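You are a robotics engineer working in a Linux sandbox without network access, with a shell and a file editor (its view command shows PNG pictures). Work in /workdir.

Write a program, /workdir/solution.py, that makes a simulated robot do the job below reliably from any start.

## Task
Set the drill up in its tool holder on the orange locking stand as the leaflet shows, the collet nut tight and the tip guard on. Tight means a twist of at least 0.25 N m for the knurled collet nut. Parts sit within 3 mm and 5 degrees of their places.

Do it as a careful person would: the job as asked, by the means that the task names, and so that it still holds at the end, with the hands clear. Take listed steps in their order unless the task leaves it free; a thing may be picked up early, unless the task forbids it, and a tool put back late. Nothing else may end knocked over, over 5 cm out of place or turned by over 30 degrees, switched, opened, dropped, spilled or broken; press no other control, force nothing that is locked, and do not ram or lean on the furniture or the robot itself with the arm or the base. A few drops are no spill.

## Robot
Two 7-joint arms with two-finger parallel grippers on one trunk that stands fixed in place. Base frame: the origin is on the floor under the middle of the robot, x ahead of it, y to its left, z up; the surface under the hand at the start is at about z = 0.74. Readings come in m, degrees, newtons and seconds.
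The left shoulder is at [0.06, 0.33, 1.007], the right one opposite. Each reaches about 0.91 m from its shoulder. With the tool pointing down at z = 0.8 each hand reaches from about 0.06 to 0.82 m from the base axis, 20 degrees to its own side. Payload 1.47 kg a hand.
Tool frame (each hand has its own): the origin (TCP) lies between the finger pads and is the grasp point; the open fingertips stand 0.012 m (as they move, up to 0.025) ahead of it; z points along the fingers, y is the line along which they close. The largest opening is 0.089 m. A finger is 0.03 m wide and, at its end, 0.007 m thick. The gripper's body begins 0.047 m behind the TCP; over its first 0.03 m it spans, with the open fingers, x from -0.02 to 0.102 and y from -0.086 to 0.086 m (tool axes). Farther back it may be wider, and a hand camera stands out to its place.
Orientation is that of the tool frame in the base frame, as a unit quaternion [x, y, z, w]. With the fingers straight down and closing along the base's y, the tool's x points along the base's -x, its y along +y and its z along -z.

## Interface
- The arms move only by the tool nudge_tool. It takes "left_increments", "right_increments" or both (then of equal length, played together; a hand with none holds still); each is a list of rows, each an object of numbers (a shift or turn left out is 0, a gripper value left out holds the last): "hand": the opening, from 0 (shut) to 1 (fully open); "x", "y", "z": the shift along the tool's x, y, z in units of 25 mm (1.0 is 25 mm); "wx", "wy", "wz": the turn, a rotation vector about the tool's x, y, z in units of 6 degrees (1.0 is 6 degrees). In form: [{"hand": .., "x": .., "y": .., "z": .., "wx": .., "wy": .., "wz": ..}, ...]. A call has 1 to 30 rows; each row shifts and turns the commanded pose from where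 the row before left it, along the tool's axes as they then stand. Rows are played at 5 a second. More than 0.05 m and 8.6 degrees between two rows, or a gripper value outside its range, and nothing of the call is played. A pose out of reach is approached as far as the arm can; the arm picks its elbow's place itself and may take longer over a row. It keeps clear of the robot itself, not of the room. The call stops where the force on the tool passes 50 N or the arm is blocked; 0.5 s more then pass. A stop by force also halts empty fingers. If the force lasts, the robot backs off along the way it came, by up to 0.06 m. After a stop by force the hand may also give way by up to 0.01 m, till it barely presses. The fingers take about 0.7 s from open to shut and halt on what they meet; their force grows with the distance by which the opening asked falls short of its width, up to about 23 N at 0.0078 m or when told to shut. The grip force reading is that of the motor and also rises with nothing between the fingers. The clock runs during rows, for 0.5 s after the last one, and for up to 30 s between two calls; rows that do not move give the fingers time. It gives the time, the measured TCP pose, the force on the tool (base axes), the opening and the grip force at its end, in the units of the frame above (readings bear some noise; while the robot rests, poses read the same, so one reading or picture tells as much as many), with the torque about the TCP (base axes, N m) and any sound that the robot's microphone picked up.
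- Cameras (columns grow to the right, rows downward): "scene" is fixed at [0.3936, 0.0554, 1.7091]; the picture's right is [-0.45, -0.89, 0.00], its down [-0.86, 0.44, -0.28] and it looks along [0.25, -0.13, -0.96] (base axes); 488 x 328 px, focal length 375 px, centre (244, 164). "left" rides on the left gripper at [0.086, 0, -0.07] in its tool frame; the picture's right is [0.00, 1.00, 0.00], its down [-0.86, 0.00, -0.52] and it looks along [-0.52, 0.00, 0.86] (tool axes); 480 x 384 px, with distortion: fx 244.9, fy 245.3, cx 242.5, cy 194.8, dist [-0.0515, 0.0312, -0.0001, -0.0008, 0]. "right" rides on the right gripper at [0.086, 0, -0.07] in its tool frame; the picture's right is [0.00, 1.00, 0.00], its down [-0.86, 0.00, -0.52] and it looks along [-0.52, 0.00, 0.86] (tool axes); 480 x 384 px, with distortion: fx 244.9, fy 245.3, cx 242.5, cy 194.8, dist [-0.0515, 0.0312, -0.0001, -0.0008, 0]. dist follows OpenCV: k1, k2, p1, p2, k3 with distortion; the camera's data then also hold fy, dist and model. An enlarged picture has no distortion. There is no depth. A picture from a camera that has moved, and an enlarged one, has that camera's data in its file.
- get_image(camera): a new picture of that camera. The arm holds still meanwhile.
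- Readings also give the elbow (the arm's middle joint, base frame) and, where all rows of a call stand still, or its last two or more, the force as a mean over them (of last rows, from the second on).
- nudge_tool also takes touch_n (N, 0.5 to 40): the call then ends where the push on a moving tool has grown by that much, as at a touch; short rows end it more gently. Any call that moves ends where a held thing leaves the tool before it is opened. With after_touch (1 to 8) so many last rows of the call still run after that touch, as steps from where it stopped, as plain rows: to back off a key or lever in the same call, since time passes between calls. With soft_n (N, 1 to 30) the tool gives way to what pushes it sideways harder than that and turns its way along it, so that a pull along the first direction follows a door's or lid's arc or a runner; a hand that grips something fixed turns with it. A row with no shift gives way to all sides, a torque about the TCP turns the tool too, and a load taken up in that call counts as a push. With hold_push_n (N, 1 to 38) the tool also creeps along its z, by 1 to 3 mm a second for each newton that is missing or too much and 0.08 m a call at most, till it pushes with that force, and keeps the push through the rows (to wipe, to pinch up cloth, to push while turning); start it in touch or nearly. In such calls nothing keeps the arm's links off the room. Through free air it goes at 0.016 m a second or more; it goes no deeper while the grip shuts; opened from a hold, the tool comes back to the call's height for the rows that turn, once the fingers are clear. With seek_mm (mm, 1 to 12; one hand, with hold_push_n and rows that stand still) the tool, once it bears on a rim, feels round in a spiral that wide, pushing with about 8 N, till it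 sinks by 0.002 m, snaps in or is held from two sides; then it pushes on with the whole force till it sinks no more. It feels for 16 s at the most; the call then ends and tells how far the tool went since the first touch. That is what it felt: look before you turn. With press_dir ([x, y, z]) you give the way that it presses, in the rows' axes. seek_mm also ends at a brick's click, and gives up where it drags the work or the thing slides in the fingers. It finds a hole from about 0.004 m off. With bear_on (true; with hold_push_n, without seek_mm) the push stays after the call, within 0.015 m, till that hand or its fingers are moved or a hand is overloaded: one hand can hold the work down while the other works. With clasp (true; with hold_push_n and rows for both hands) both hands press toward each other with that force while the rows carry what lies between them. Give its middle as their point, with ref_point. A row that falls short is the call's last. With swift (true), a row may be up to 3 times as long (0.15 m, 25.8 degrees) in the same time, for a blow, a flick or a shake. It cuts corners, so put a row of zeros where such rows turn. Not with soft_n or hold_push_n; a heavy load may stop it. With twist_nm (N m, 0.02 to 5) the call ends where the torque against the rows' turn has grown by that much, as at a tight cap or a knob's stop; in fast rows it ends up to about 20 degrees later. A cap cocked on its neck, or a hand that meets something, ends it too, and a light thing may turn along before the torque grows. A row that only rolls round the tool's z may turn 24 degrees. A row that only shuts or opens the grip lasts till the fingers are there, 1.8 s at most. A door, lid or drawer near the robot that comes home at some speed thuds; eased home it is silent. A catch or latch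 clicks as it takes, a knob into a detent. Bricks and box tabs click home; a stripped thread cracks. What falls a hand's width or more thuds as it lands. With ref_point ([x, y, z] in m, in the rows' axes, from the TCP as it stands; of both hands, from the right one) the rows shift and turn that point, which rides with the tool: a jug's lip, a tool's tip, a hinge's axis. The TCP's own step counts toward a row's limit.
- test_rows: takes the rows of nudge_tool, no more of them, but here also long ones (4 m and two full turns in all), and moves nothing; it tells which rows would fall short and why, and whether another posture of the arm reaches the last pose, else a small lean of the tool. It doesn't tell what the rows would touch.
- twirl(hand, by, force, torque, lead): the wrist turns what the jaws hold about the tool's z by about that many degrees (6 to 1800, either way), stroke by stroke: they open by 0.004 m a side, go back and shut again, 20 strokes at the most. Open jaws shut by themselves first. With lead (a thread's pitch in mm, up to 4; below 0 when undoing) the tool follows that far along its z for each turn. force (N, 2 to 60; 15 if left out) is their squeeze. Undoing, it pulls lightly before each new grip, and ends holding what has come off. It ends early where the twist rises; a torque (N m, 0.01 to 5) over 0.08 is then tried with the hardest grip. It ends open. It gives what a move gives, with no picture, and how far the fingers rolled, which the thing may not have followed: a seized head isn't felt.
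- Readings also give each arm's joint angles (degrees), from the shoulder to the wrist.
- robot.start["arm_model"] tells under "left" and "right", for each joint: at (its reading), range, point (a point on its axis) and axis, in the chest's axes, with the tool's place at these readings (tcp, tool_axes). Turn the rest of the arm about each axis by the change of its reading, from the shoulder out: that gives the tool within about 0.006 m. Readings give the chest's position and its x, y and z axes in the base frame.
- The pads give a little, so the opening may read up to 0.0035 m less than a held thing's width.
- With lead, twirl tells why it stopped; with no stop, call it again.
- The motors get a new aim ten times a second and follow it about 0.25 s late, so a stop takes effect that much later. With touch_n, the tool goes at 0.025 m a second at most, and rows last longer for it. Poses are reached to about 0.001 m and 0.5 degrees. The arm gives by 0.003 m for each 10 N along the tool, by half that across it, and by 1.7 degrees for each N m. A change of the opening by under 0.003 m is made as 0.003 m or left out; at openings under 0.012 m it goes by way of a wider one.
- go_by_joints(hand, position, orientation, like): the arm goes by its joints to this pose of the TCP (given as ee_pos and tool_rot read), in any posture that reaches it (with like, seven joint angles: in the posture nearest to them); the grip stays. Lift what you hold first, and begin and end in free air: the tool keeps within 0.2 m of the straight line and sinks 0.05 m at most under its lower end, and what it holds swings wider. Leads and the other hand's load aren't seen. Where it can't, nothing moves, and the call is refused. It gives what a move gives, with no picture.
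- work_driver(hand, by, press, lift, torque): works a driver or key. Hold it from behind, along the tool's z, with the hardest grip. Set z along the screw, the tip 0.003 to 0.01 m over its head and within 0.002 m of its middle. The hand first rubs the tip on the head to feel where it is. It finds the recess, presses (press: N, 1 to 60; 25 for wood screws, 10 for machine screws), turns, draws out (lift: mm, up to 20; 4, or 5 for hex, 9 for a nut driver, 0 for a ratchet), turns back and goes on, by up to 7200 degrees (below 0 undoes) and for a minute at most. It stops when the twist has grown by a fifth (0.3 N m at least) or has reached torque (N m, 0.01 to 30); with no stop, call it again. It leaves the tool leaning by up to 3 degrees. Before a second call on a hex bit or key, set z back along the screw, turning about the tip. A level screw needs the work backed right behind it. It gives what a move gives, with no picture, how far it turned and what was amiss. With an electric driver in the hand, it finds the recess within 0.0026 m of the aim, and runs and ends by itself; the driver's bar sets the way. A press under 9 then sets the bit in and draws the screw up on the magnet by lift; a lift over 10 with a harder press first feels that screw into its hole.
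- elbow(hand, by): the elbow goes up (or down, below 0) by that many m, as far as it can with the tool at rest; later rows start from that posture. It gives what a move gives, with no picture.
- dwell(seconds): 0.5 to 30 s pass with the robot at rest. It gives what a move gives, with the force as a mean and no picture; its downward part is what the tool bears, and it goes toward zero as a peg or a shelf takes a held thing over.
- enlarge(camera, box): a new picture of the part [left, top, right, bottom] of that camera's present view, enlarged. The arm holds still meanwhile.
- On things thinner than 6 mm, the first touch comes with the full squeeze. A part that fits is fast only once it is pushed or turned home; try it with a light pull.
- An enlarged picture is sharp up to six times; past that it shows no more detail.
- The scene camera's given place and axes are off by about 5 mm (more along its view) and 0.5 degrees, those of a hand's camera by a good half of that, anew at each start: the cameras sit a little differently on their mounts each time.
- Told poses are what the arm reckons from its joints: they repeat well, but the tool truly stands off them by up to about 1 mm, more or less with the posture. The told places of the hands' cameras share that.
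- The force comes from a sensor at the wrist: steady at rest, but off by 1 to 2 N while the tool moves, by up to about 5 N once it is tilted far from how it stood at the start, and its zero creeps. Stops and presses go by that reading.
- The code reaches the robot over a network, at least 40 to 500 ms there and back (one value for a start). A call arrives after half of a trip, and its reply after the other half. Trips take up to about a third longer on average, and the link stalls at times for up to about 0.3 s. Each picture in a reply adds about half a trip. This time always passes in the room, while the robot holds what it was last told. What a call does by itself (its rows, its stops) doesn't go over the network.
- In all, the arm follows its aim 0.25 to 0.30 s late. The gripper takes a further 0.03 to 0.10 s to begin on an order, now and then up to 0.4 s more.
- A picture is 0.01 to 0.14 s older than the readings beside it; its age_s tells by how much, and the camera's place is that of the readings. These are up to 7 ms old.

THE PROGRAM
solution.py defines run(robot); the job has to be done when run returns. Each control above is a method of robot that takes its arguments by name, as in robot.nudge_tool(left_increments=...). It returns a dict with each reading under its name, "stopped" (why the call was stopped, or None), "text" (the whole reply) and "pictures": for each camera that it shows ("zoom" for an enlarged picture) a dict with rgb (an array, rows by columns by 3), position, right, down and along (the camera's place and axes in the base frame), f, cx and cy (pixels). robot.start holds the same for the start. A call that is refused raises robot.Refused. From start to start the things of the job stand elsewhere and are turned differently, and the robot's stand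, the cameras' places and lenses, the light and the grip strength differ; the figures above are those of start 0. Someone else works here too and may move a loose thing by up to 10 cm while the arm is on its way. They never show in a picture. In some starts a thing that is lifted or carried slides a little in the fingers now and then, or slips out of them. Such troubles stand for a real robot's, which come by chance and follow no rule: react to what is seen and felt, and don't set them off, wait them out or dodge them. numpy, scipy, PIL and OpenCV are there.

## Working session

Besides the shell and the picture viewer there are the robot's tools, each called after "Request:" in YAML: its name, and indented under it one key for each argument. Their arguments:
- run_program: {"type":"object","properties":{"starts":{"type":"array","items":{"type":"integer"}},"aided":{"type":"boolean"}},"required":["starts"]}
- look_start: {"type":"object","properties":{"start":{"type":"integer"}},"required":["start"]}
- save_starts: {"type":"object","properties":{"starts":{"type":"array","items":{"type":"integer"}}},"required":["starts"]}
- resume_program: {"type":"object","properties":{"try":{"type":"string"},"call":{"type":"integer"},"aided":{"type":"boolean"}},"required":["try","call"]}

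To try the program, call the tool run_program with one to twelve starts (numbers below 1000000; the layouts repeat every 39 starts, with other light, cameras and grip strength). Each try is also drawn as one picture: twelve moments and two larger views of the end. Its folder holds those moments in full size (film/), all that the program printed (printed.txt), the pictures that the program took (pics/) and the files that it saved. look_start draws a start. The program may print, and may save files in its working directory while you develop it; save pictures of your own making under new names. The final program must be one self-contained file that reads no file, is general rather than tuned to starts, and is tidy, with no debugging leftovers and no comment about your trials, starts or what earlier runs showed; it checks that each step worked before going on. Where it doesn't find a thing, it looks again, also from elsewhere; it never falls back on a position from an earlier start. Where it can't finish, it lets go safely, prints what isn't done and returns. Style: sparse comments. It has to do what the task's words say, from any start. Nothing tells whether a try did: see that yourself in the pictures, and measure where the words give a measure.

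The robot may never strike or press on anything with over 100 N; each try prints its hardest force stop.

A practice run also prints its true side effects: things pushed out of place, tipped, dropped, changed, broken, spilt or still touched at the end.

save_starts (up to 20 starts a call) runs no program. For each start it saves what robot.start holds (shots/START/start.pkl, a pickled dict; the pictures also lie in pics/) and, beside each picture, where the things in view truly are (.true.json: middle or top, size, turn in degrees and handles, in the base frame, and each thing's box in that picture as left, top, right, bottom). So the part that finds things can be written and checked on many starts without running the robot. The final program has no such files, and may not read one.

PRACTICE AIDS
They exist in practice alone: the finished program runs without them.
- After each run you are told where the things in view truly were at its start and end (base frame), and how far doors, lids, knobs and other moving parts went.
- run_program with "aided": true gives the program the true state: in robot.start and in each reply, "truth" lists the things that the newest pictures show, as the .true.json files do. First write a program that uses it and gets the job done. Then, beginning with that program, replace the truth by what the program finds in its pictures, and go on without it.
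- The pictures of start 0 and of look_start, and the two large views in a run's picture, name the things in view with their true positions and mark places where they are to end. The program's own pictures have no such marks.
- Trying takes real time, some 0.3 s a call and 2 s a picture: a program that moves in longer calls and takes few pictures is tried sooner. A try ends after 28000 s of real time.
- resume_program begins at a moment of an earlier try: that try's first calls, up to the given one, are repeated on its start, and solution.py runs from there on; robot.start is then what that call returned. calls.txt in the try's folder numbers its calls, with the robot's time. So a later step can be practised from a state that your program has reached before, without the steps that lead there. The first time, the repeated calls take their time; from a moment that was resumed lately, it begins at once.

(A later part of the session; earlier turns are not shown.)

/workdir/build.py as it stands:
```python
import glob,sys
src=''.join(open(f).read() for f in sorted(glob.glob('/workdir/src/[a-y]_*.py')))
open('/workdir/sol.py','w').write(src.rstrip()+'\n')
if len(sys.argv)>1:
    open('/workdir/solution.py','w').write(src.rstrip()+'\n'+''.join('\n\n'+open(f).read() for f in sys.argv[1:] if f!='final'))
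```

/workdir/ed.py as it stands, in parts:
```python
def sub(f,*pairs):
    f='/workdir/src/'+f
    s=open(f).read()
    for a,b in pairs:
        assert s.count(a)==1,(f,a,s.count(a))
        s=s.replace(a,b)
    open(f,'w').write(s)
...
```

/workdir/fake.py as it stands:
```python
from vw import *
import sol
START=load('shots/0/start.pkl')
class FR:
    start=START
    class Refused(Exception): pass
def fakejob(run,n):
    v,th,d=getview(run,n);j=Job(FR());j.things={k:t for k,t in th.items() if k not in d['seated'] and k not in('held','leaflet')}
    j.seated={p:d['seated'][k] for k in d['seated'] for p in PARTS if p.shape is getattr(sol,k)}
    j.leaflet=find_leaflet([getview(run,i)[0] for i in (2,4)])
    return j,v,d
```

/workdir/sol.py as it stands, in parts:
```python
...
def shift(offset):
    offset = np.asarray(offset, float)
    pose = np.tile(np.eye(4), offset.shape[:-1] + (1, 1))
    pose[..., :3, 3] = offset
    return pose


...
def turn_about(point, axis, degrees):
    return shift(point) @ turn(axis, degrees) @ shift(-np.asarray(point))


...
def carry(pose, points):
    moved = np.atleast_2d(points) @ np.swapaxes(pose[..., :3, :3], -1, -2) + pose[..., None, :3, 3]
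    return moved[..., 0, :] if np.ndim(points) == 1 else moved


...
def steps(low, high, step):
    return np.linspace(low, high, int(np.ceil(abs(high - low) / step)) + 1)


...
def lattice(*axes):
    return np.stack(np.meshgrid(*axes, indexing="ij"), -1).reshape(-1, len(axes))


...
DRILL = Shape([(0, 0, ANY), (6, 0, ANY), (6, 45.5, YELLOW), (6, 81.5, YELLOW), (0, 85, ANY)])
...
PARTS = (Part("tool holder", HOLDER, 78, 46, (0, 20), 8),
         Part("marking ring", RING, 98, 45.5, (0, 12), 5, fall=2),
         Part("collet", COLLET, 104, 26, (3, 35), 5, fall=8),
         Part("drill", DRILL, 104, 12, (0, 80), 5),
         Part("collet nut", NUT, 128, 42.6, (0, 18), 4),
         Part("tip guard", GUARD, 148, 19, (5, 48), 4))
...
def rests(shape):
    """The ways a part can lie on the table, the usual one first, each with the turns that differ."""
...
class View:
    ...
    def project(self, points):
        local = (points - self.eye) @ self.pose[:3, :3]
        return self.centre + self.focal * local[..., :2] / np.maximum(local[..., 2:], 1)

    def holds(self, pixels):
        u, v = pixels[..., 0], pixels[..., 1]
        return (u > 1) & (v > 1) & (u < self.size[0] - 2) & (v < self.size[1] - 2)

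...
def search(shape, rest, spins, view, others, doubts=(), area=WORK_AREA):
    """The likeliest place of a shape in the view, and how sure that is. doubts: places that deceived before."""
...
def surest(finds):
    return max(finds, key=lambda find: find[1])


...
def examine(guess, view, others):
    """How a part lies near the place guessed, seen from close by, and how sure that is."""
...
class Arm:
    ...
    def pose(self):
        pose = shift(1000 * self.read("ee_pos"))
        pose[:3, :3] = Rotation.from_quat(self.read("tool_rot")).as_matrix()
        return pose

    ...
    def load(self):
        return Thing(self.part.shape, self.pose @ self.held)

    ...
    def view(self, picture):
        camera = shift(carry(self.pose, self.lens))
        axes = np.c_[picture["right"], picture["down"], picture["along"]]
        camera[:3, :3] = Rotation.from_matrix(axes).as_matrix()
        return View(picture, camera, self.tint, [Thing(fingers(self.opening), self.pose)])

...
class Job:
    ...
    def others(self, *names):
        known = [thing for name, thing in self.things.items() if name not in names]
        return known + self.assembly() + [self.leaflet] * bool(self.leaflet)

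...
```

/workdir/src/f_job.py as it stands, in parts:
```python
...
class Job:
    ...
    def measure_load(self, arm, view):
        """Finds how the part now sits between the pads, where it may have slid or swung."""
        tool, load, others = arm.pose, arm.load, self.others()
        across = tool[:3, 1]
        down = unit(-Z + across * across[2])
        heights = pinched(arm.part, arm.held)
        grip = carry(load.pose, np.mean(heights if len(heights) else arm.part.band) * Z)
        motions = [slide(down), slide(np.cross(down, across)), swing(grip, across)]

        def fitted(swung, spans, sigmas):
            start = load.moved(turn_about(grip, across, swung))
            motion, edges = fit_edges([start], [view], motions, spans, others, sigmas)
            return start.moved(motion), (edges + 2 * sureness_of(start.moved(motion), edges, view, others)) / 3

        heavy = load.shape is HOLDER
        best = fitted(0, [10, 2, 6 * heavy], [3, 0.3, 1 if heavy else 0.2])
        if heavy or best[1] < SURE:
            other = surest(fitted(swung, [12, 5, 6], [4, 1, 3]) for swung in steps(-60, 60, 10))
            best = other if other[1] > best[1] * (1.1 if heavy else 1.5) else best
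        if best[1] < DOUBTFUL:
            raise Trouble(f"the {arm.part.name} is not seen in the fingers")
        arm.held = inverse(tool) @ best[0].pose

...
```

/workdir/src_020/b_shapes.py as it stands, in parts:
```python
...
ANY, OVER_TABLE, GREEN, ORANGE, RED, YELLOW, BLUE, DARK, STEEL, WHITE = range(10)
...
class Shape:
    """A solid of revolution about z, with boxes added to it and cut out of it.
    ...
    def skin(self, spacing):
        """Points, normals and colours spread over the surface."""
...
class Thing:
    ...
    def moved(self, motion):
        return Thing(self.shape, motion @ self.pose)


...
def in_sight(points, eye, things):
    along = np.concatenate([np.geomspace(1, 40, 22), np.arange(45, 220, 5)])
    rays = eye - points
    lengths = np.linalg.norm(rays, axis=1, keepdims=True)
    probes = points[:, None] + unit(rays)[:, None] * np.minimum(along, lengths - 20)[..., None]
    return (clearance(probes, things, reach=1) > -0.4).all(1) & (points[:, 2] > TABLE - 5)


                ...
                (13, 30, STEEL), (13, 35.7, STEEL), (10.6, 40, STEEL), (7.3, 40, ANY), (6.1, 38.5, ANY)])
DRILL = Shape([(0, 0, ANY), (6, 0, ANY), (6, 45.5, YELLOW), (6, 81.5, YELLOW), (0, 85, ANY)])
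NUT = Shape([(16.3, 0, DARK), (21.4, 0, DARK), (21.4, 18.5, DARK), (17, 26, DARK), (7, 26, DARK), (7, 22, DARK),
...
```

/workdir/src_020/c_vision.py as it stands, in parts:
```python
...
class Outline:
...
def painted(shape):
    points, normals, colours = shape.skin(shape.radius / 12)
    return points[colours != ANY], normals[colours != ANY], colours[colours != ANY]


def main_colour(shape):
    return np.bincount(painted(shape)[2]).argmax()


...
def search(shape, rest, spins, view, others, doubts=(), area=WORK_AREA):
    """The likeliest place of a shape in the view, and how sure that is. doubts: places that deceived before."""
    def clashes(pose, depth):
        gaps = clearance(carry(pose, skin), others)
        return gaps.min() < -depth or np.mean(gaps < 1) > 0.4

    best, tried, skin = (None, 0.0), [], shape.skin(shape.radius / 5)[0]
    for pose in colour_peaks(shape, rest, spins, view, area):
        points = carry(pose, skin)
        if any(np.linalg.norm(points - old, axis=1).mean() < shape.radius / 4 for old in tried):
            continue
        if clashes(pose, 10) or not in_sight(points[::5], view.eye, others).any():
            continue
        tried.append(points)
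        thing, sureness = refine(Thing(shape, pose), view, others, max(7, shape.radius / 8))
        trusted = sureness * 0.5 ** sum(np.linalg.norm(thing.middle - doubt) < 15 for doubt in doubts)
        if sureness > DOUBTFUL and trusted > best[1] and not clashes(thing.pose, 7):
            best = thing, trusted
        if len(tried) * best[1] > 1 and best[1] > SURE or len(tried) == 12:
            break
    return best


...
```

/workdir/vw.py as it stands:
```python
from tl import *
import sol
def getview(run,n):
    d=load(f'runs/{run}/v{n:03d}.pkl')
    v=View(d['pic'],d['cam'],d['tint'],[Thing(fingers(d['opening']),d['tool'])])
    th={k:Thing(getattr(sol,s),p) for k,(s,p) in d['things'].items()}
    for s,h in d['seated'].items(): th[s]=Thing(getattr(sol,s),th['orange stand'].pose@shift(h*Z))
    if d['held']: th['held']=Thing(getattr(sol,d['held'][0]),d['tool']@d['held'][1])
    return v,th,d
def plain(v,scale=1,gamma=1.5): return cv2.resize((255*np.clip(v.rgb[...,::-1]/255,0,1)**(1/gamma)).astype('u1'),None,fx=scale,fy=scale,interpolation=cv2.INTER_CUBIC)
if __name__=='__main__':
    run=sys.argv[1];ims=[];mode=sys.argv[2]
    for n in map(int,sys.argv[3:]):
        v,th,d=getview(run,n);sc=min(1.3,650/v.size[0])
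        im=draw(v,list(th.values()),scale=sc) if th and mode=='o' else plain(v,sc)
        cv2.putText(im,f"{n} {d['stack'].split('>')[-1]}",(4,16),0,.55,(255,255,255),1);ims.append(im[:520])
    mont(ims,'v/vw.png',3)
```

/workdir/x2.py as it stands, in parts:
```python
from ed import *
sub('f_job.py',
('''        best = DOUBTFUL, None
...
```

View /workdir/v/vw.png

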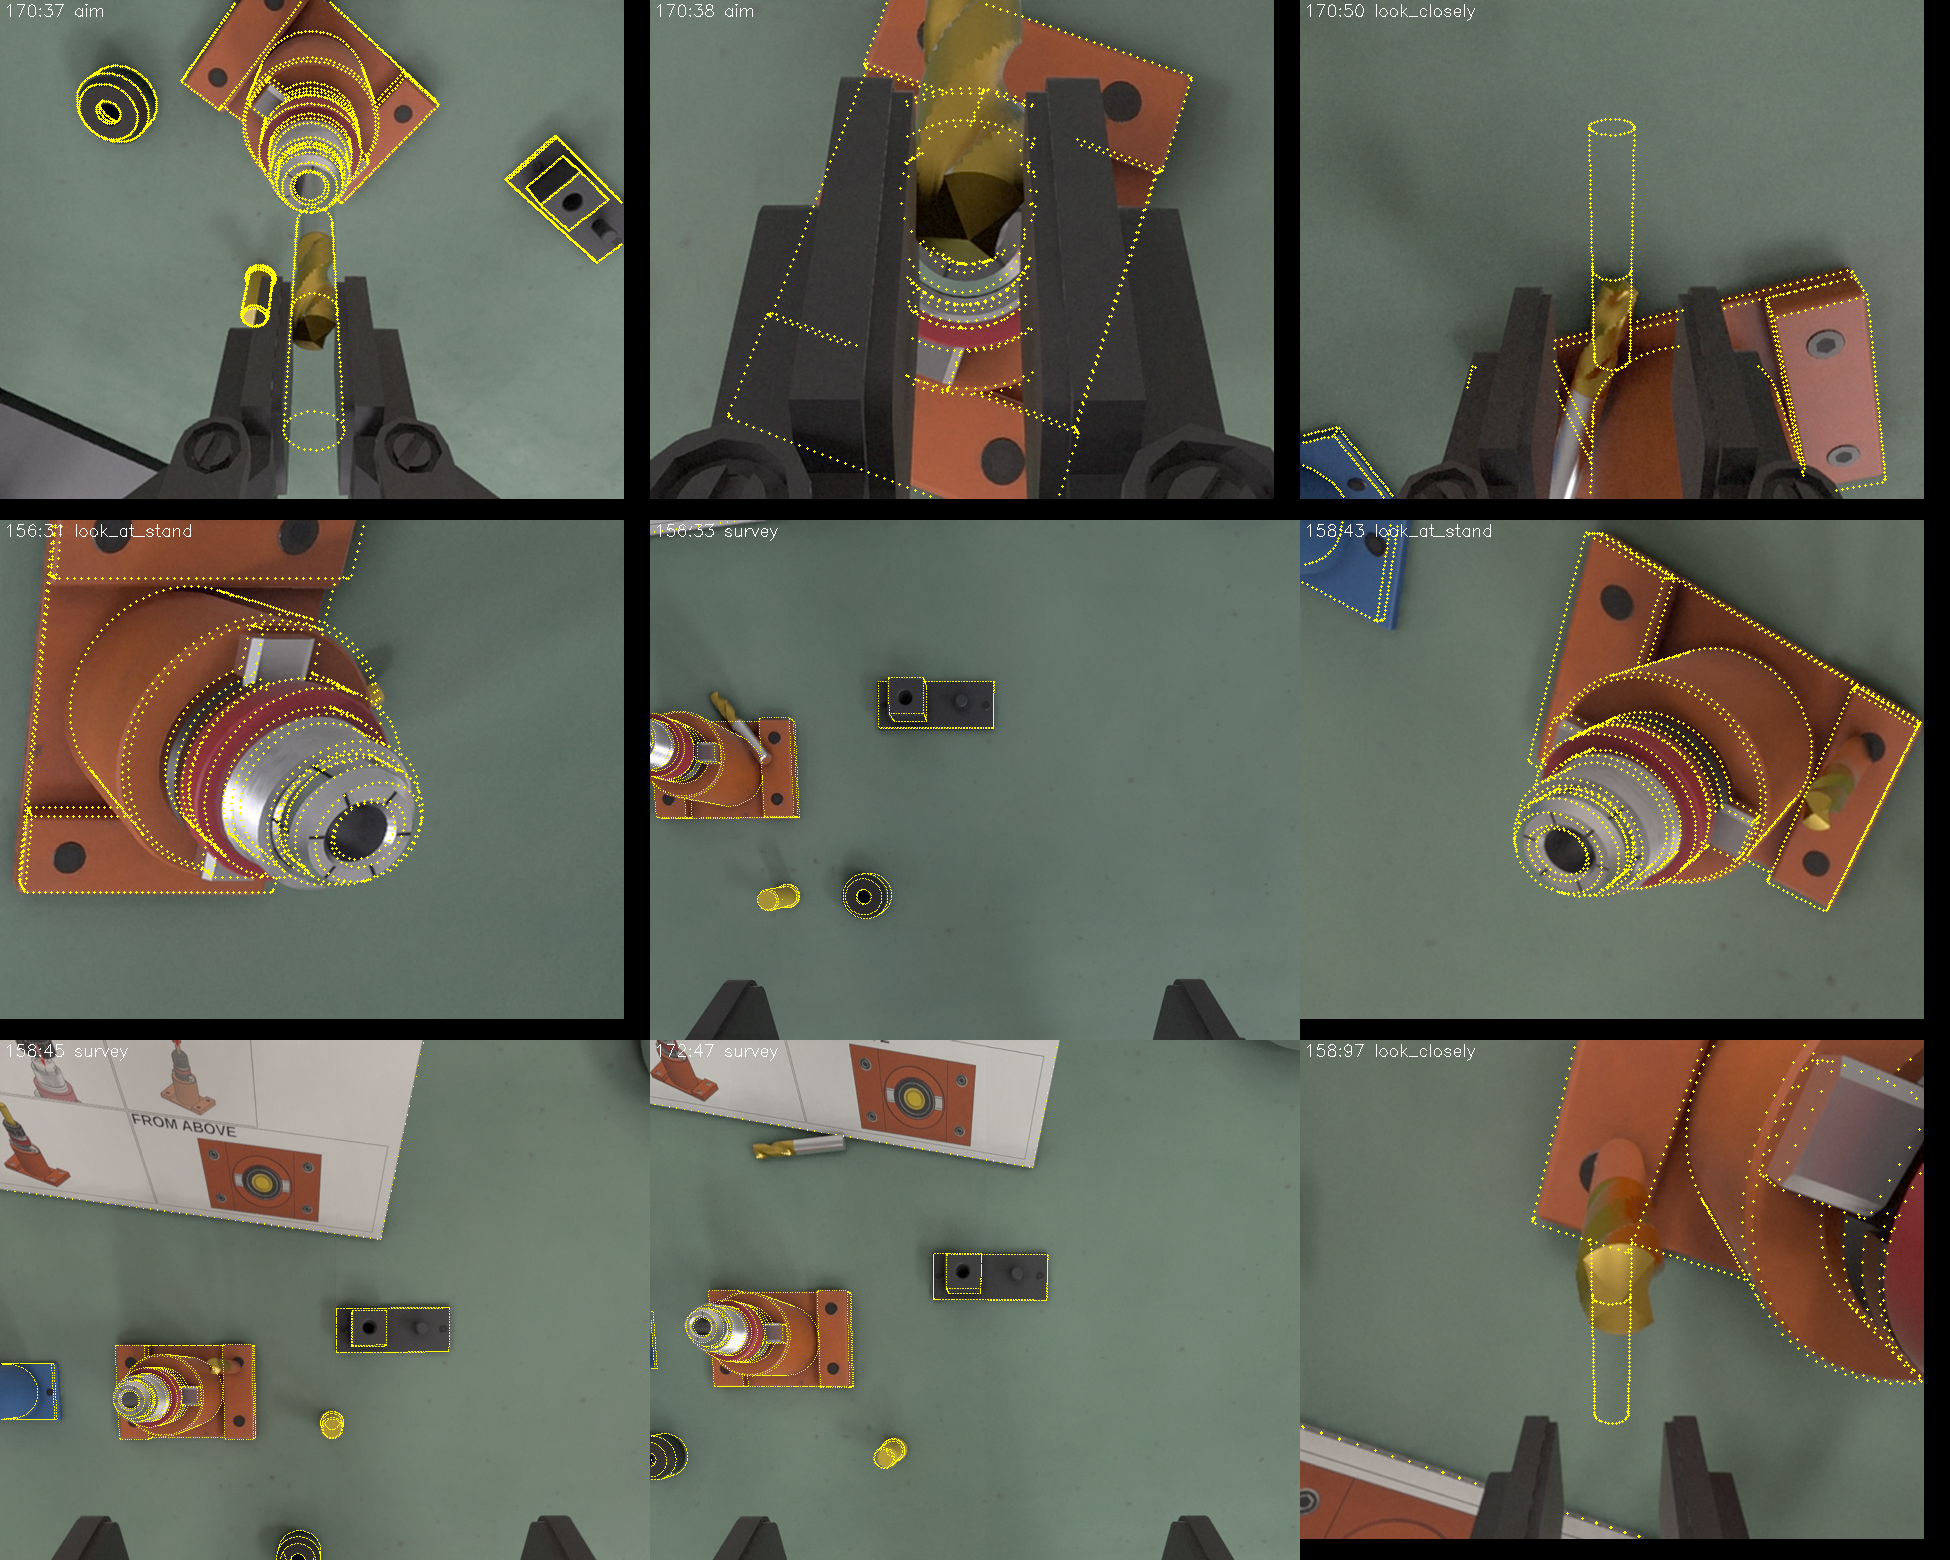

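```bash
cd /workdir && export OMP_NUM_THREADS=1 OPENBLAS_NUM_THREADS=1; echo natural slides:; grep -h "LOAD" runs/01[789]_*/log.txt | grep -v HOLDER | python3 -c "
import sys,re,numpy as np
r={}
for l in sys.stdin:
    n=l.split()[3];d=np.array(re.search(r' d \[(.*?)\]',l).group(1).split(),float);a=float(re.search(r'([\d.]+)deg',l).group(1))
    r.setdefault(n,[]).append((np.linalg.norm(d),a))
for k,v in r.items(): v=np.array(v);print(k,len(v),np.sort(v[:,0])[-7:].round(1),np.sort(v[:,1])[-3:])
"; cat > t_dr.py <<'E'
from fake import *
part=PARTS[3]
def show(tag,th,q,T): print(tag,th and ((th.middle-np.array(T['centre'])*1e3).round(1),th.pose[:3,2].round(2)),'true tilt',T['tilt'],'yaw',T['yaw'],'q %.2f'%q,flush=True)
for run,ns in (('020_start156',range(32,40)),('020_start170',range(42,50)),('020_start158',range(44,48)),('020_start172',(47,))):
    for n in ns:
        j,v,d=fakejob(run,n);T=tr(d,'bit')
        if not T or not v.holds(v.project(np.array(T['centre'])*1e3)): continue
        t=time.time();r=surest(search(DRILL,a,b,v,j.others('drill')) for a,b in rests(DRILL));show(f'{run} {n} {time.time()-t:.0f}s',*r,T)
for run,n in (('020_start170',50),('020_start170',59),('020_start170',68),('020_start170',77),('020_start158',97)):
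    j,v,d=fakejob(run,n);T=tr(d,'bit');t=time.time()
    r=examine(j.things['drill'],v,j.others('drill'));show(f'EX {run} {n} {time.time()-t:.0f}s',*r,T)
E
python3 build.py; python3 t_dr.py
```

```text
natural slides:
RING 72 [0.8 0.9 1.2 1.3 1.5 1.8 2.8] [0.1 0.1 0.1]
COLLET 70 [0.8 0.8 0.9 0.9 0.9 1.1 1.9] [0.1 0.1 0.1]
DRILL 70 [1.  1.  1.  1.1 1.4 1.5 1.9] [0.1 0.1 0.1]
NUT 60 [1.4 1.4 1.5 1.5 1.6 3.2 7.2] [0.1 0.1 0.1]
GUARD 62 [1.  1.1 1.1 1.2 1.3 1.6 1.9] [0.1 0.1 0.1]
020_start156 32 1s (array([-147.6,  -17.2,   -9.1]), array([-0.27, -0.96,  0.  ])) true tilt 103 yaw 176.0 q 0.21
020_start156 33 2s (array([33.7, 31.8, -9.1]), array([-0.77, -0.63,  0.  ])) true tilt 103 yaw 176.0 q 0.18
020_start170 42 1s None true tilt 105 yaw 48.0 q 0.00
020_start170 43 1s None true tilt 105 yaw 48.0 q 0.00
020_start170 44 1s None true tilt 105 yaw 48.0 q 0.00
020_start170 45 1s None true tilt 105 yaw 48.0 q 0.00
020_start170 46 2s (array([ 42.7, -22. , -10.1]), array([-0.96,  0.29,  0.  ])) true tilt 105 yaw 48.0 q 0.25
020_start158 45 1s None true tilt 0 yaw -161.0 q 0.00
020_start158 46 1s None true tilt 0 yaw -161.0 q 0.00
020_start158 47 1s (array([  4.9,  -8.5, -50.1]), array([0.85, 0.52, 0.  ])) true tilt 0 yaw -161.0 q 0.21
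020_start172 47 1s (array([ 1.7,  2.9, -0.1]), array([-0.1,  1. ,  0. ])) true tilt 90 yaw -174.0 q 0.53
EX 020_start170 50 1s (array([ 36.2, -23.8, -10.1]), array([-0.86,  0.51,  0.  ])) true tilt 105 yaw 48.0 q 0.21
EX 020_start170 59 2s (array([ 30.3, -19.6, -10.1]), array([-0.87,  0.49,  0.  ])) true tilt 105 yaw 48.0 q 0.22
EX 020_start170 68 2s (array([ 36. , -24.4, -10.1]), array([-0.82,  0.57,  0.  ])) true tilt 105 yaw 48.0 q 0.16
EX 020_start170 77 2s (array([ 30.4, -20.1, -10.1]), array([-0.88,  0.48,  0.  ])) true tilt 105 yaw 48.0 q 0.23
EX 020_start158 97 2s (array([  4. ,  -8.5, -50.1]), array([0.87, 0.5 , 0.  ])) true tilt 0 yaw -161.0 q 0.26
```

```bash
cd /workdir && export OMP_NUM_THREADS=1 OPENBLAS_NUM_THREADS=1; python3 - <<'E'
from ed import *
sub('f_job.py',('''        def fitted(swung, spans, sigmas):
            start = load.moved(turn_about(grip, across, swung))
''','''        def fitted(start, spans, sigmas):
            start = load.moved(shift(start[0] * down) @ turn_about(grip, across, start[1]))
'''),('''        best = fitted(0, [10, 2, 6 * heavy]''','''        best = fitted((0, 0), [10, 2, 6 * heavy]'''),
('''            other = surest(fitted(swung, [12, 5, 6], [4, 1, 3]) for swung in steps(-60, 60, 10))
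''','''            starts = lattice([0], steps(-60, 60, 10)) if heavy else lattice([0, 10, 20], [-10, 0, 10])
            other = surest(fitted(start, [12, 5, 6], [4, 1, 3]) for start in starts)
'''))
sub('b_shapes.py',('DRILL = Shape([(0, 0, ANY), (6, 0, ANY), (6, 45.5, YELLOW)','DRILL = Shape([(0, 0, ANY), (6, 0, STEEL), (6, 45.5, YELLOW)'))
sub('c_vision.py',('''    return np.bincount(painted(shape)[2]).argmax()
''','''    return YELLOW if shape is DRILL else np.bincount(painted(shape)[2]).argmax()
'''),('''        points = carry(pose, skin)
        if any(np.linalg.norm(points - old, axis=1).mean() < shape.radius / 4 for old in tried):
            continue
        if clashes(pose, 10) or not in_sight(points[::5], view.eye, others).any():
            continue
''','''        points, ray = carry(pose, skin), view.eye - pose[:3, 3]
        if any(np.linalg.norm(points - old, axis=1).mean() < shape.radius / 4 for old in tried):
            continue
        perches = (shift(rise * ray / ray[2]) @ pose for rise in (0, 7, 14))   # it may lie on a stand's foot
        pose = next((perch for perch in perches if not clashes(perch, 5)), None)
        if pose is None or not in_sight(carry(pose, skin[::5]), view.eye, others).any():
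            continue
'''))
E
python3 build.py; python3 t_dr.py; python3 t_hand.py 020_start170 | grep DRILL
```

```text
020_start156 32 2s (array([ 1.6,  0.8, -2.1]), array([0.69, 0.73, 0.  ])) true tilt 103 yaw 176.0 q 0.27
020_start156 33 1s (array([-1.5,  2.7, -2.1]), array([0.82, 0.57, 0.  ])) true tilt 103 yaw 176.0 q 0.36
020_start170 42 3s (array([ 3.9, -2.1, -3.1]), array([ 0.87, -0.5 ,  0.  ])) true tilt 105 yaw 48.0 q 0.32
020_start170 43 2s (array([ 3.2, -2.4, -3.1]), array([ 0.75, -0.66,  0.  ])) true tilt 105 yaw 48.0 q 0.32
020_start170 44 1s (array([ 2.5, -1.2, -3.1]), array([ 0.82, -0.57,  0.  ])) true tilt 105 yaw 48.0 q 0.42
020_start170 45 1s None true tilt 105 yaw 48.0 q 0.00
020_start170 46 2s (array([ 3.1, -0.4, -3.1]), array([ 0.87, -0.49,  0.  ])) true tilt 105 yaw 48.0 q 0.41
020_start158 45 2s None true tilt 0 yaw -161.0 q 0.00
020_start158 46 1s None true tilt 0 yaw -161.0 q 0.00
020_start158 47 1s None true tilt 0 yaw -161.0 q 0.00
020_start172 47 1s (array([ 1.7,  2.9, -0.1]), array([-0.1,  1. ,  0. ])) true tilt 90 yaw -174.0 q 0.53
EX 020_start170 50 2s (array([ 0.8, -0.6,  0.8]), array([ 0.79, -0.53, -0.31])) true tilt 105 yaw 48.0 q 0.44
EX 020_start170 59 2s (array([ 3.1, -1.4, -0.4]), array([ 0.85, -0.51, -0.11])) true tilt 105 yaw 48.0 q 0.40
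EX 020_start170 68 1s (array([ 2.7, -1.6, -3.1]), array([ 0.82, -0.58,  0.  ])) true tilt 105 yaw 48.0 q 0.40
EX 020_start170 77 2s (array([ 4. , -3.3, -3.1]), array([ 0.88, -0.47,  0.  ])) true tilt 105 yaw 48.0 q 0.30
EX 020_start158 97 1s (array([ 50.8,  16.1, -50.1]), array([-0.92, -0.4 ,  0.  ])) true tilt 0 yaw -161.0 q 0.13
start170 37 DRILL [-1.  -0.1 -1.2] tilt 2/2 wide 0.42 | pv 6 [2.2 2.6 4.4] tilt 16/2 wide 0.24
```

```bash
cd /workdir && ls && wc -l src/*.py
```

```text
bench.py
bshow.py
build.py
crop.py
dbg.py
drop.py
ed.py
fake.py
fing.py
lg.sh
lib0.py
lq.sh
mont.py
pics
pk.py
rims.py
runs
shots
sm.sh
sol.py
solution.py
src
src_012
src_014
src_018
src_020
st.py
start0
stop.py
t_c.py
t_col.py
t_det.py
t_dr.py
t_ex.py
t_hand.py
t_hgt.py
t_leaf.py
t_mem.py
t_pad.py
t_plan.py
t_rank.py
t_ref.py
t_roll.py
t_search.py
t_srch.py
tl.py
v
vw.py
vw2.py
x1.py
x2.py
   76 src/a_geometry.py
  217 src/b_shapes.py
  367 src/c_vision.py
  263 src/d_arm.py
  202 src/e_plan.py
  532 src/f_job.py
 1657 total
```

```bash
cd /workdir && cat src/a_geometry.py src/b_shapes.py
```

```text
"""Sets a drill up in its tool holder on the orange locking stand.

Lengths are in mm and angles in degrees; poses are 4x4 matrices in the base frame.
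"""
import itertools
from dataclasses import dataclass, replace
from functools import lru_cache

import cv2
import numpy as np
from scipy import ndimage
from scipy.spatial.transform import Rotation

X, Y, Z = np.eye(3)
TABLE = 740.0
HANDS = ("left", "right")


# ---------------------------------------------------------------- geometry

def unit(v):
    return v / np.maximum(np.linalg.norm(v, axis=-1, keepdims=True), 1e-9)


def shift(offset):
    offset = np.asarray(offset, float)
    pose = np.tile(np.eye(4), offset.shape[:-1] + (1, 1))
    pose[..., :3, 3] = offset
    return pose


def turn(axis, degrees):
    vector = np.radians(np.asarray(degrees, float))[..., None] * axis
    pose = np.tile(np.eye(4), vector.shape[:-1] + (1, 1))
    pose[..., :3, :3] = Rotation.from_rotvec(vector.reshape(-1, 3)).as_matrix().reshape(vector.shape + (3,))
    return pose


def turn_about(point, axis, degrees):
    return shift(point) @ turn(axis, degrees) @ shift(-np.asarray(point))


def halfway(a, b):
    pose = shift((a[:3, 3] + b[:3, 3]) / 2)
    pose[:3, :3] = Rotation.from_matrix([a[:3, :3], b[:3, :3]]).mean().as_matrix()
    return pose


def carry(pose, points):
    moved = np.atleast_2d(points) @ np.swapaxes(pose[..., :3, :3], -1, -2) + pose[..., None, :3, 3]
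    return moved[..., 0, :] if np.ndim(points) == 1 else moved


def angle(a, b):
    return np.degrees(np.arccos(np.clip(np.sum(unit(a) * unit(b), -1), -1, 1)))


def rotation_between(a, b):
    return np.degrees(Rotation.from_matrix(a[:3, :3].T @ b[:3, :3]).magnitude())


def steps(low, high, step):
    return np.linspace(low, high, int(np.ceil(abs(high - low) / step)) + 1)


def middles(count):
    return (np.arange(count) + 0.5) / count


def lattice(*axes):
    return np.stack(np.meshgrid(*axes, indexing="ij"), -1).reshape(-1, len(axes))


inverse = np.linalg.inv


# ---------------------------------------------------------------- shapes

ANY, OVER_TABLE, GREEN, ORANGE, RED, YELLOW, BLUE, DARK, STEEL, WHITE = range(10)


def box_distance(points, low, high):
    x, y, z = np.moveaxis(np.abs(points - (low + high) / 2) - (high - low) / 2, -1, 0)
    outside = np.sqrt(np.maximum(x, 0) ** 2 + np.maximum(y, 0) ** 2 + np.maximum(z, 0) ** 2)
    return outside + np.minimum(np.maximum(np.maximum(x, y), z), 0)


class Shape:
    """A solid of revolution about z, with boxes added to it and cut out of it.

    profile: (r, z, colour of the face that begins there), anticlockwise.
    boxes, cuts: (corner, opposite corner, colour). marks: polylines that show as edges.
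    """
    CELL, MARGIN = 0.25, 60

    def __init__(self, profile=(), boxes=(), cuts=(), marks=()):
        self.profile = np.array(profile, float).reshape(-1, 3)
        self.boxes, self.cuts = ([(np.minimum(a, b), np.maximum(a, b), colour) for a, b, colour in listed]
                                 for listed in (boxes, cuts))
        self.faces = [(a[:2], b[:2], int(a[2])) for a, b in zip(self.profile, np.roll(self.profile, -1, 0))
                      if a[0] or b[0]]
        self.lines = [pair for mark in marks for pair in zip(np.array(mark, float), np.array(mark[1:], float))]
        corners = [(s * r, s * r, z) for r, z, _ in self.profile for s in (-1, 1)]
        for low, high, colour in self.boxes:
            box = lattice(*zip(low, high))
            corners += list(box)
            if colour != ANY:
                self.lines += [(a, b) for a, b in itertools.combinations(box, 2) if np.count_nonzero(a - b) == 1]
        corners += [end for line in self.lines for end in line]
        self.low, self.high = np.min(corners, 0), np.max(corners, 0)
        self.corners = lattice(*zip(self.low, self.high))
        self.middle = (self.low + self.high) / 2
        self.radius = np.linalg.norm(self.high - self.middle)
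        if self.faces:
            self._tabulate()

    def _tabulate(self):
        self.origin = np.array([0, self.profile[:, 1].min() - self.MARGIN])
        size = (self.profile[:, :2].max(0) + self.MARGIN - self.origin) / self.CELL
        solid = np.zeros(size[::-1].astype(int), np.uint8)
        cv2.fillPoly(solid, [np.round((self.profile[:, :2] - self.origin) / self.CELL).astype(np.int32)], 1)
        inside, outside = (cv2.distanceTransform(m, cv2.DIST_L2, cv2.DIST_MASK_PRECISE) for m in (solid, 1 - solid))
        self.table = (outside - np.maximum(inside - 1, 0)) * self.CELL

    def distance(self, points):
        """Signed distance of points in the shape's own frame from its surface."""
        nearest = np.full(points.shape[:-1], 1e3)
        if self.faces:
            column = np.hypot(points[..., 0], points[..., 1]) / self.CELL + 0.5
            row = (points[..., 2] - self.origin[1]) / self.CELL + 0.5
            nearest = self.table[np.clip(row, 0, self.table.shape[0] - 1).astype(int),
                                 np.minimum(column, self.table.shape[1] - 1).astype(int)]
        for low, high, _ in self.cuts:
            nearest = np.maximum(nearest, -box_distance(points, low, high))
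        for low, high, _ in self.boxes:
            nearest = np.minimum(nearest, box_distance(points, low, high))
        return nearest

    def edges(self, eye, spacing):
        """Points and directions of the rims, outlines and box edges as seen from eye."""
        points, directions, lines = [], [], list(self.lines)
        for r, z, _ in self.profile[self.profile[:, 0] > 0]:
            phi = 2 * np.pi * middles(int(2 * np.pi * r / spacing) + 4)
            ring = np.stack([np.cos(phi), np.sin(phi), 0 * phi], -1)
            points.append(r * ring + z * Z)
            directions.append(np.cross(Z, ring))
        for a, b, _ in self.faces:
            across, up = b[1] - a[1], a[0] - b[0]
            reach, offset = across * np.hypot(eye[0], eye[1]), across * a[0] + up * (a[1] - eye[2])
            if across > 0 and abs(offset) < reach:
                for phi in np.arctan2(eye[1], eye[0]) + np.arccos(offset / reach) * np.array([-1, 1]):
                    lines.append([np.array([r * np.cos(phi), r * np.sin(phi), z]) for r, z in (a, b)])
        for a, b in lines:
            along = middles(int(np.linalg.norm(b - a) / spacing) + 1)[:, None]
            points.append(a + along * (b - a))
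            directions.append(unit(b - a) + 0 * along)
        points, directions = np.vstack(points), np.vstack(directions)
        bare = np.abs(self.distance(points)) < 0.6 if self.faces or self.boxes else slice(None)
        return points[bare], directions[bare]

    @lru_cache(maxsize=None)
    def skin(self, spacing):
        """Points, normals and colours spread over the surface."""
        patches = []
        for a, b, colour in self.faces:
            across, up = unit(np.array([b[1] - a[1], a[0] - b[0]]))
            for r, z in a + middles(int(np.linalg.norm(b - a) / spacing + 0.7) or 1)[:, None] * (b - a):
                phi = 2 * np.pi * middles(int(2 * np.pi * r / spacing) + 2)
                ring = np.stack([np.cos(phi), np.sin(phi), 0 * phi], -1)
                patches.append((r * ring + z * Z, across * ring + up * Z, colour))
        for (low, high, colour), axis, side in itertools.product(self.boxes, range(3), (0, 1)):
            spans = [a + (b - a) * middles(int((b - a) / spacing) + 1) for a, b in zip(low, high)]
            spans[axis] = [(low, high)[side][axis]]
            patches.append((lattice(*spans), np.eye(3)[axis] * (2 * side - 1), colour))
        points = np.vstack([p for p, _, _ in patches])
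        normals = np.vstack([n + 0 * p for p, n, _ in patches])
        colours = np.concatenate([np.full(len(p), c) for p, _, c in patches])
        bare = np.abs(self.distance(points + normals) - 1) < 0.7
        return points[bare], normals[bare], colours[bare]


@dataclass
class Thing:
    shape: Shape
    pose: np.ndarray

    @property
    def middle(self):
        return carry(self.pose, self.shape.middle)

    def distance(self, points):
        return self.shape.distance((points - self.pose[:3, 3]) @ self.pose[:3, :3])

    def moved(self, motion):
        return Thing(self.shape, motion @ self.pose)


def clearance(points, things, reach=60):
    """Distance of each point from the nearest of the things, up to about reach."""
    flat = points.reshape(-1, 3)
    nearest = np.full(len(flat), float(reach))
    for thing in things:
        corners = carry(thing.pose, thing.shape.corners)
        near = np.arange(len(flat))
        for axis, low, high in zip(range(3), corners.min(0) - reach, corners.max(0) + reach):
            along = flat[near, axis]
            near = near[(along > low) & (along < high)]
        if len(near):
            nearest[near] = np.minimum(nearest[near], thing.distance(flat[near]))
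    return nearest.reshape(points.shape[:-1])


def in_sight(points, eye, things):
    along = np.concatenate([np.geomspace(1, 40, 22), np.arange(45, 220, 5)])
    rays = eye - points
    lengths = np.linalg.norm(rays, axis=1, keepdims=True)
    probes = points[:, None] + unit(rays)[:, None] * np.minimum(along, lengths - 20)[..., None]
    return (clearance(probes, things, reach=1) > -0.4).all(1) & (points[:, 2] > TABLE - 5)


def mirrored(*boxes):
    flip = np.array([1, -1, 1])
    return [(np.array(a) * f, np.array(b) * f, colour) for a, b, colour in boxes for f in (1, flip)]


STAND = Shape([(0, 4, ANY), (34, 4, ORANGE), (34, 75.7, ORANGE), (32.7, 77, ORANGE), (16.5, 77, ANY), (9, 25, ANY),
               (0, 25, ANY)],
              [((-45, -65, 0), (45, 65, 4), ORANGE)]
              + mirrored(((-45, 37, 4), (45, 65, 14), ORANGE), ((-7.3, 18.5, 77), (7.3, 31.8, 86), STEEL)))
OTHER_STAND = Shape([(0, 4, ANY), (26, 4, BLUE), (26, 78, BLUE), (16.7, 78, ANY), (9, 25, ANY), (0, 25, ANY)],
                    [((-27.5, -41, 0), (27.5, 41, 4), BLUE)])
RACK = Shape(boxes=[((-21, -79, 0), (21, 30, 3), DARK), ((-15.5, -15.5, 3), (15.5, 15.5, 29), DARK),
                    ((-4.5, -54.5, 3), (4.5, -45.5, 20), ANY)])
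LEAFLET = Shape(boxes=[((0, -210, 0), (0.5, 210, 297), WHITE), ((0.5, -209, 0), (175, 209, 296), ANY)])
HOLDER = Shape([(0, -71, DARK), (5.5, -71, DARK), (5.5, -66, DARK), (3.5, -64, DARK), (3.5, -53, DARK),
                (7, -53, DARK), (7, -48.4, ANY), (8.8, -48.4, STEEL), (15.9, 0, DARK), (23, 0, DARK),
                (23, 9, DARK), (19, 11, DARK), (19, 13, DARK), (23, 15, DARK), (23, 20, DARK),
                (18, 20, STEEL), (18, 37, STEEL), (16, 37, STEEL), (16, 54, STEEL), (14.2, 54, ANY),
                (13.1, 52.8, ANY), (13.1, 26, ANY), (0, 26, ANY)],
               cuts=mirrored(((-8, 18, -1), (8, 30, 21), ANY)))
RING = Shape([(18.3, 0, RED), (22.6, 0, RED), (22.6, 12, RED), (18.3, 12, RED)])
COLLET = Shape([(6, 0, STEEL), (11.5, 0, ANY), (13, 3, STEEL), (13, 27, ANY), (11.5, 27, ANY), (11.5, 30, ANY),
                (13, 30, STEEL), (13, 35.7, STEEL), (10.6, 40, STEEL), (7.3, 40, ANY), (6.1, 38.5, ANY)])
DRILL = Shape([(0, 0, ANY), (6, 0, STEEL), (6, 45.5, YELLOW), (6, 81.5, YELLOW), (0, 85, ANY)])
NUT = Shape([(16.3, 0, DARK), (21.4, 0, DARK), (21.4, 18.5, DARK), (17, 26, DARK), (7, 26, DARK), (7, 22, DARK),
             (16.3, 22, DARK)])
GUARD = Shape([(7, 0, YELLOW), (11.5, 0, YELLOW), (11.5, 3, YELLOW), (9.5, 3, YELLOW), (9.5, 46.2, YELLOW),
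               (8.4, 48, ANY), (0, 48, ANY), (0, 45, ANY), (7, 45, ANY)])


@dataclass(eq=False)
class Part:
    name: str
    shape: Shape
    seat: float       # height of its origin over the table once it is in place
    width: float
    band: tuple       # the stretch of its axis where the pads can hold it; empty if they hold it by its ends
    push: float       # N
    fall: float = 0   # how far it may slide home by its own weight

    def endwise(self):
        return replace(self, width=self.shape.high[2] - self.shape.low[2], band=())


PARTS = (Part("tool holder", HOLDER, 78, 46, (0, 20), 8),
         Part("marking ring", RING, 98, 45.5, (0, 12), 5, fall=2),
         Part("collet", COLLET, 104, 26, (3, 35), 5, fall=8),
         Part("drill", DRILL, 104, 12, (0, 80), 5),
         Part("collet nut", NUT, 128, 42.6, (0, 18), 4),
         Part("tip guard", GUARD, 148, 19, (5, 48), 4))
NUT_TRAVEL, NUT_LEAD, NUT_TORQUE = 6, 1.5, 0.4
KEY_HEIGHT = 9


def grounded(shape, attitude):
    """The pose, turned as given, at which the shape touches the table below the base's origin."""
    points = carry(attitude, shape.skin(2)[0])
    return shift([*-carry(attitude, shape.middle)[:2], TABLE - points[:, 2].min()]) @ attitude


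def lying(shape, pitch=0):
    return grounded(shape, turn(Y, 90 - pitch) @ turn(Z, 90))


def rests(shape):
    """The ways a part can lie on the table, the usual one first, each with the turns that differ."""
    turns = range(0, 360, 12 if shape.radius > 40 else 24)
    upright, inverted = ((grounded(shape, turn(X, flip)), [0]) for flip in (0, 180))
    on_side = lying(shape, -2.6 * (shape is GUARD)), turns
    return {HOLDER: [on_side, (lying(shape, 13), turns)], DRILL: [on_side],
            RING: [upright, on_side]}.get(shape, [upright, on_side, inverted])
```

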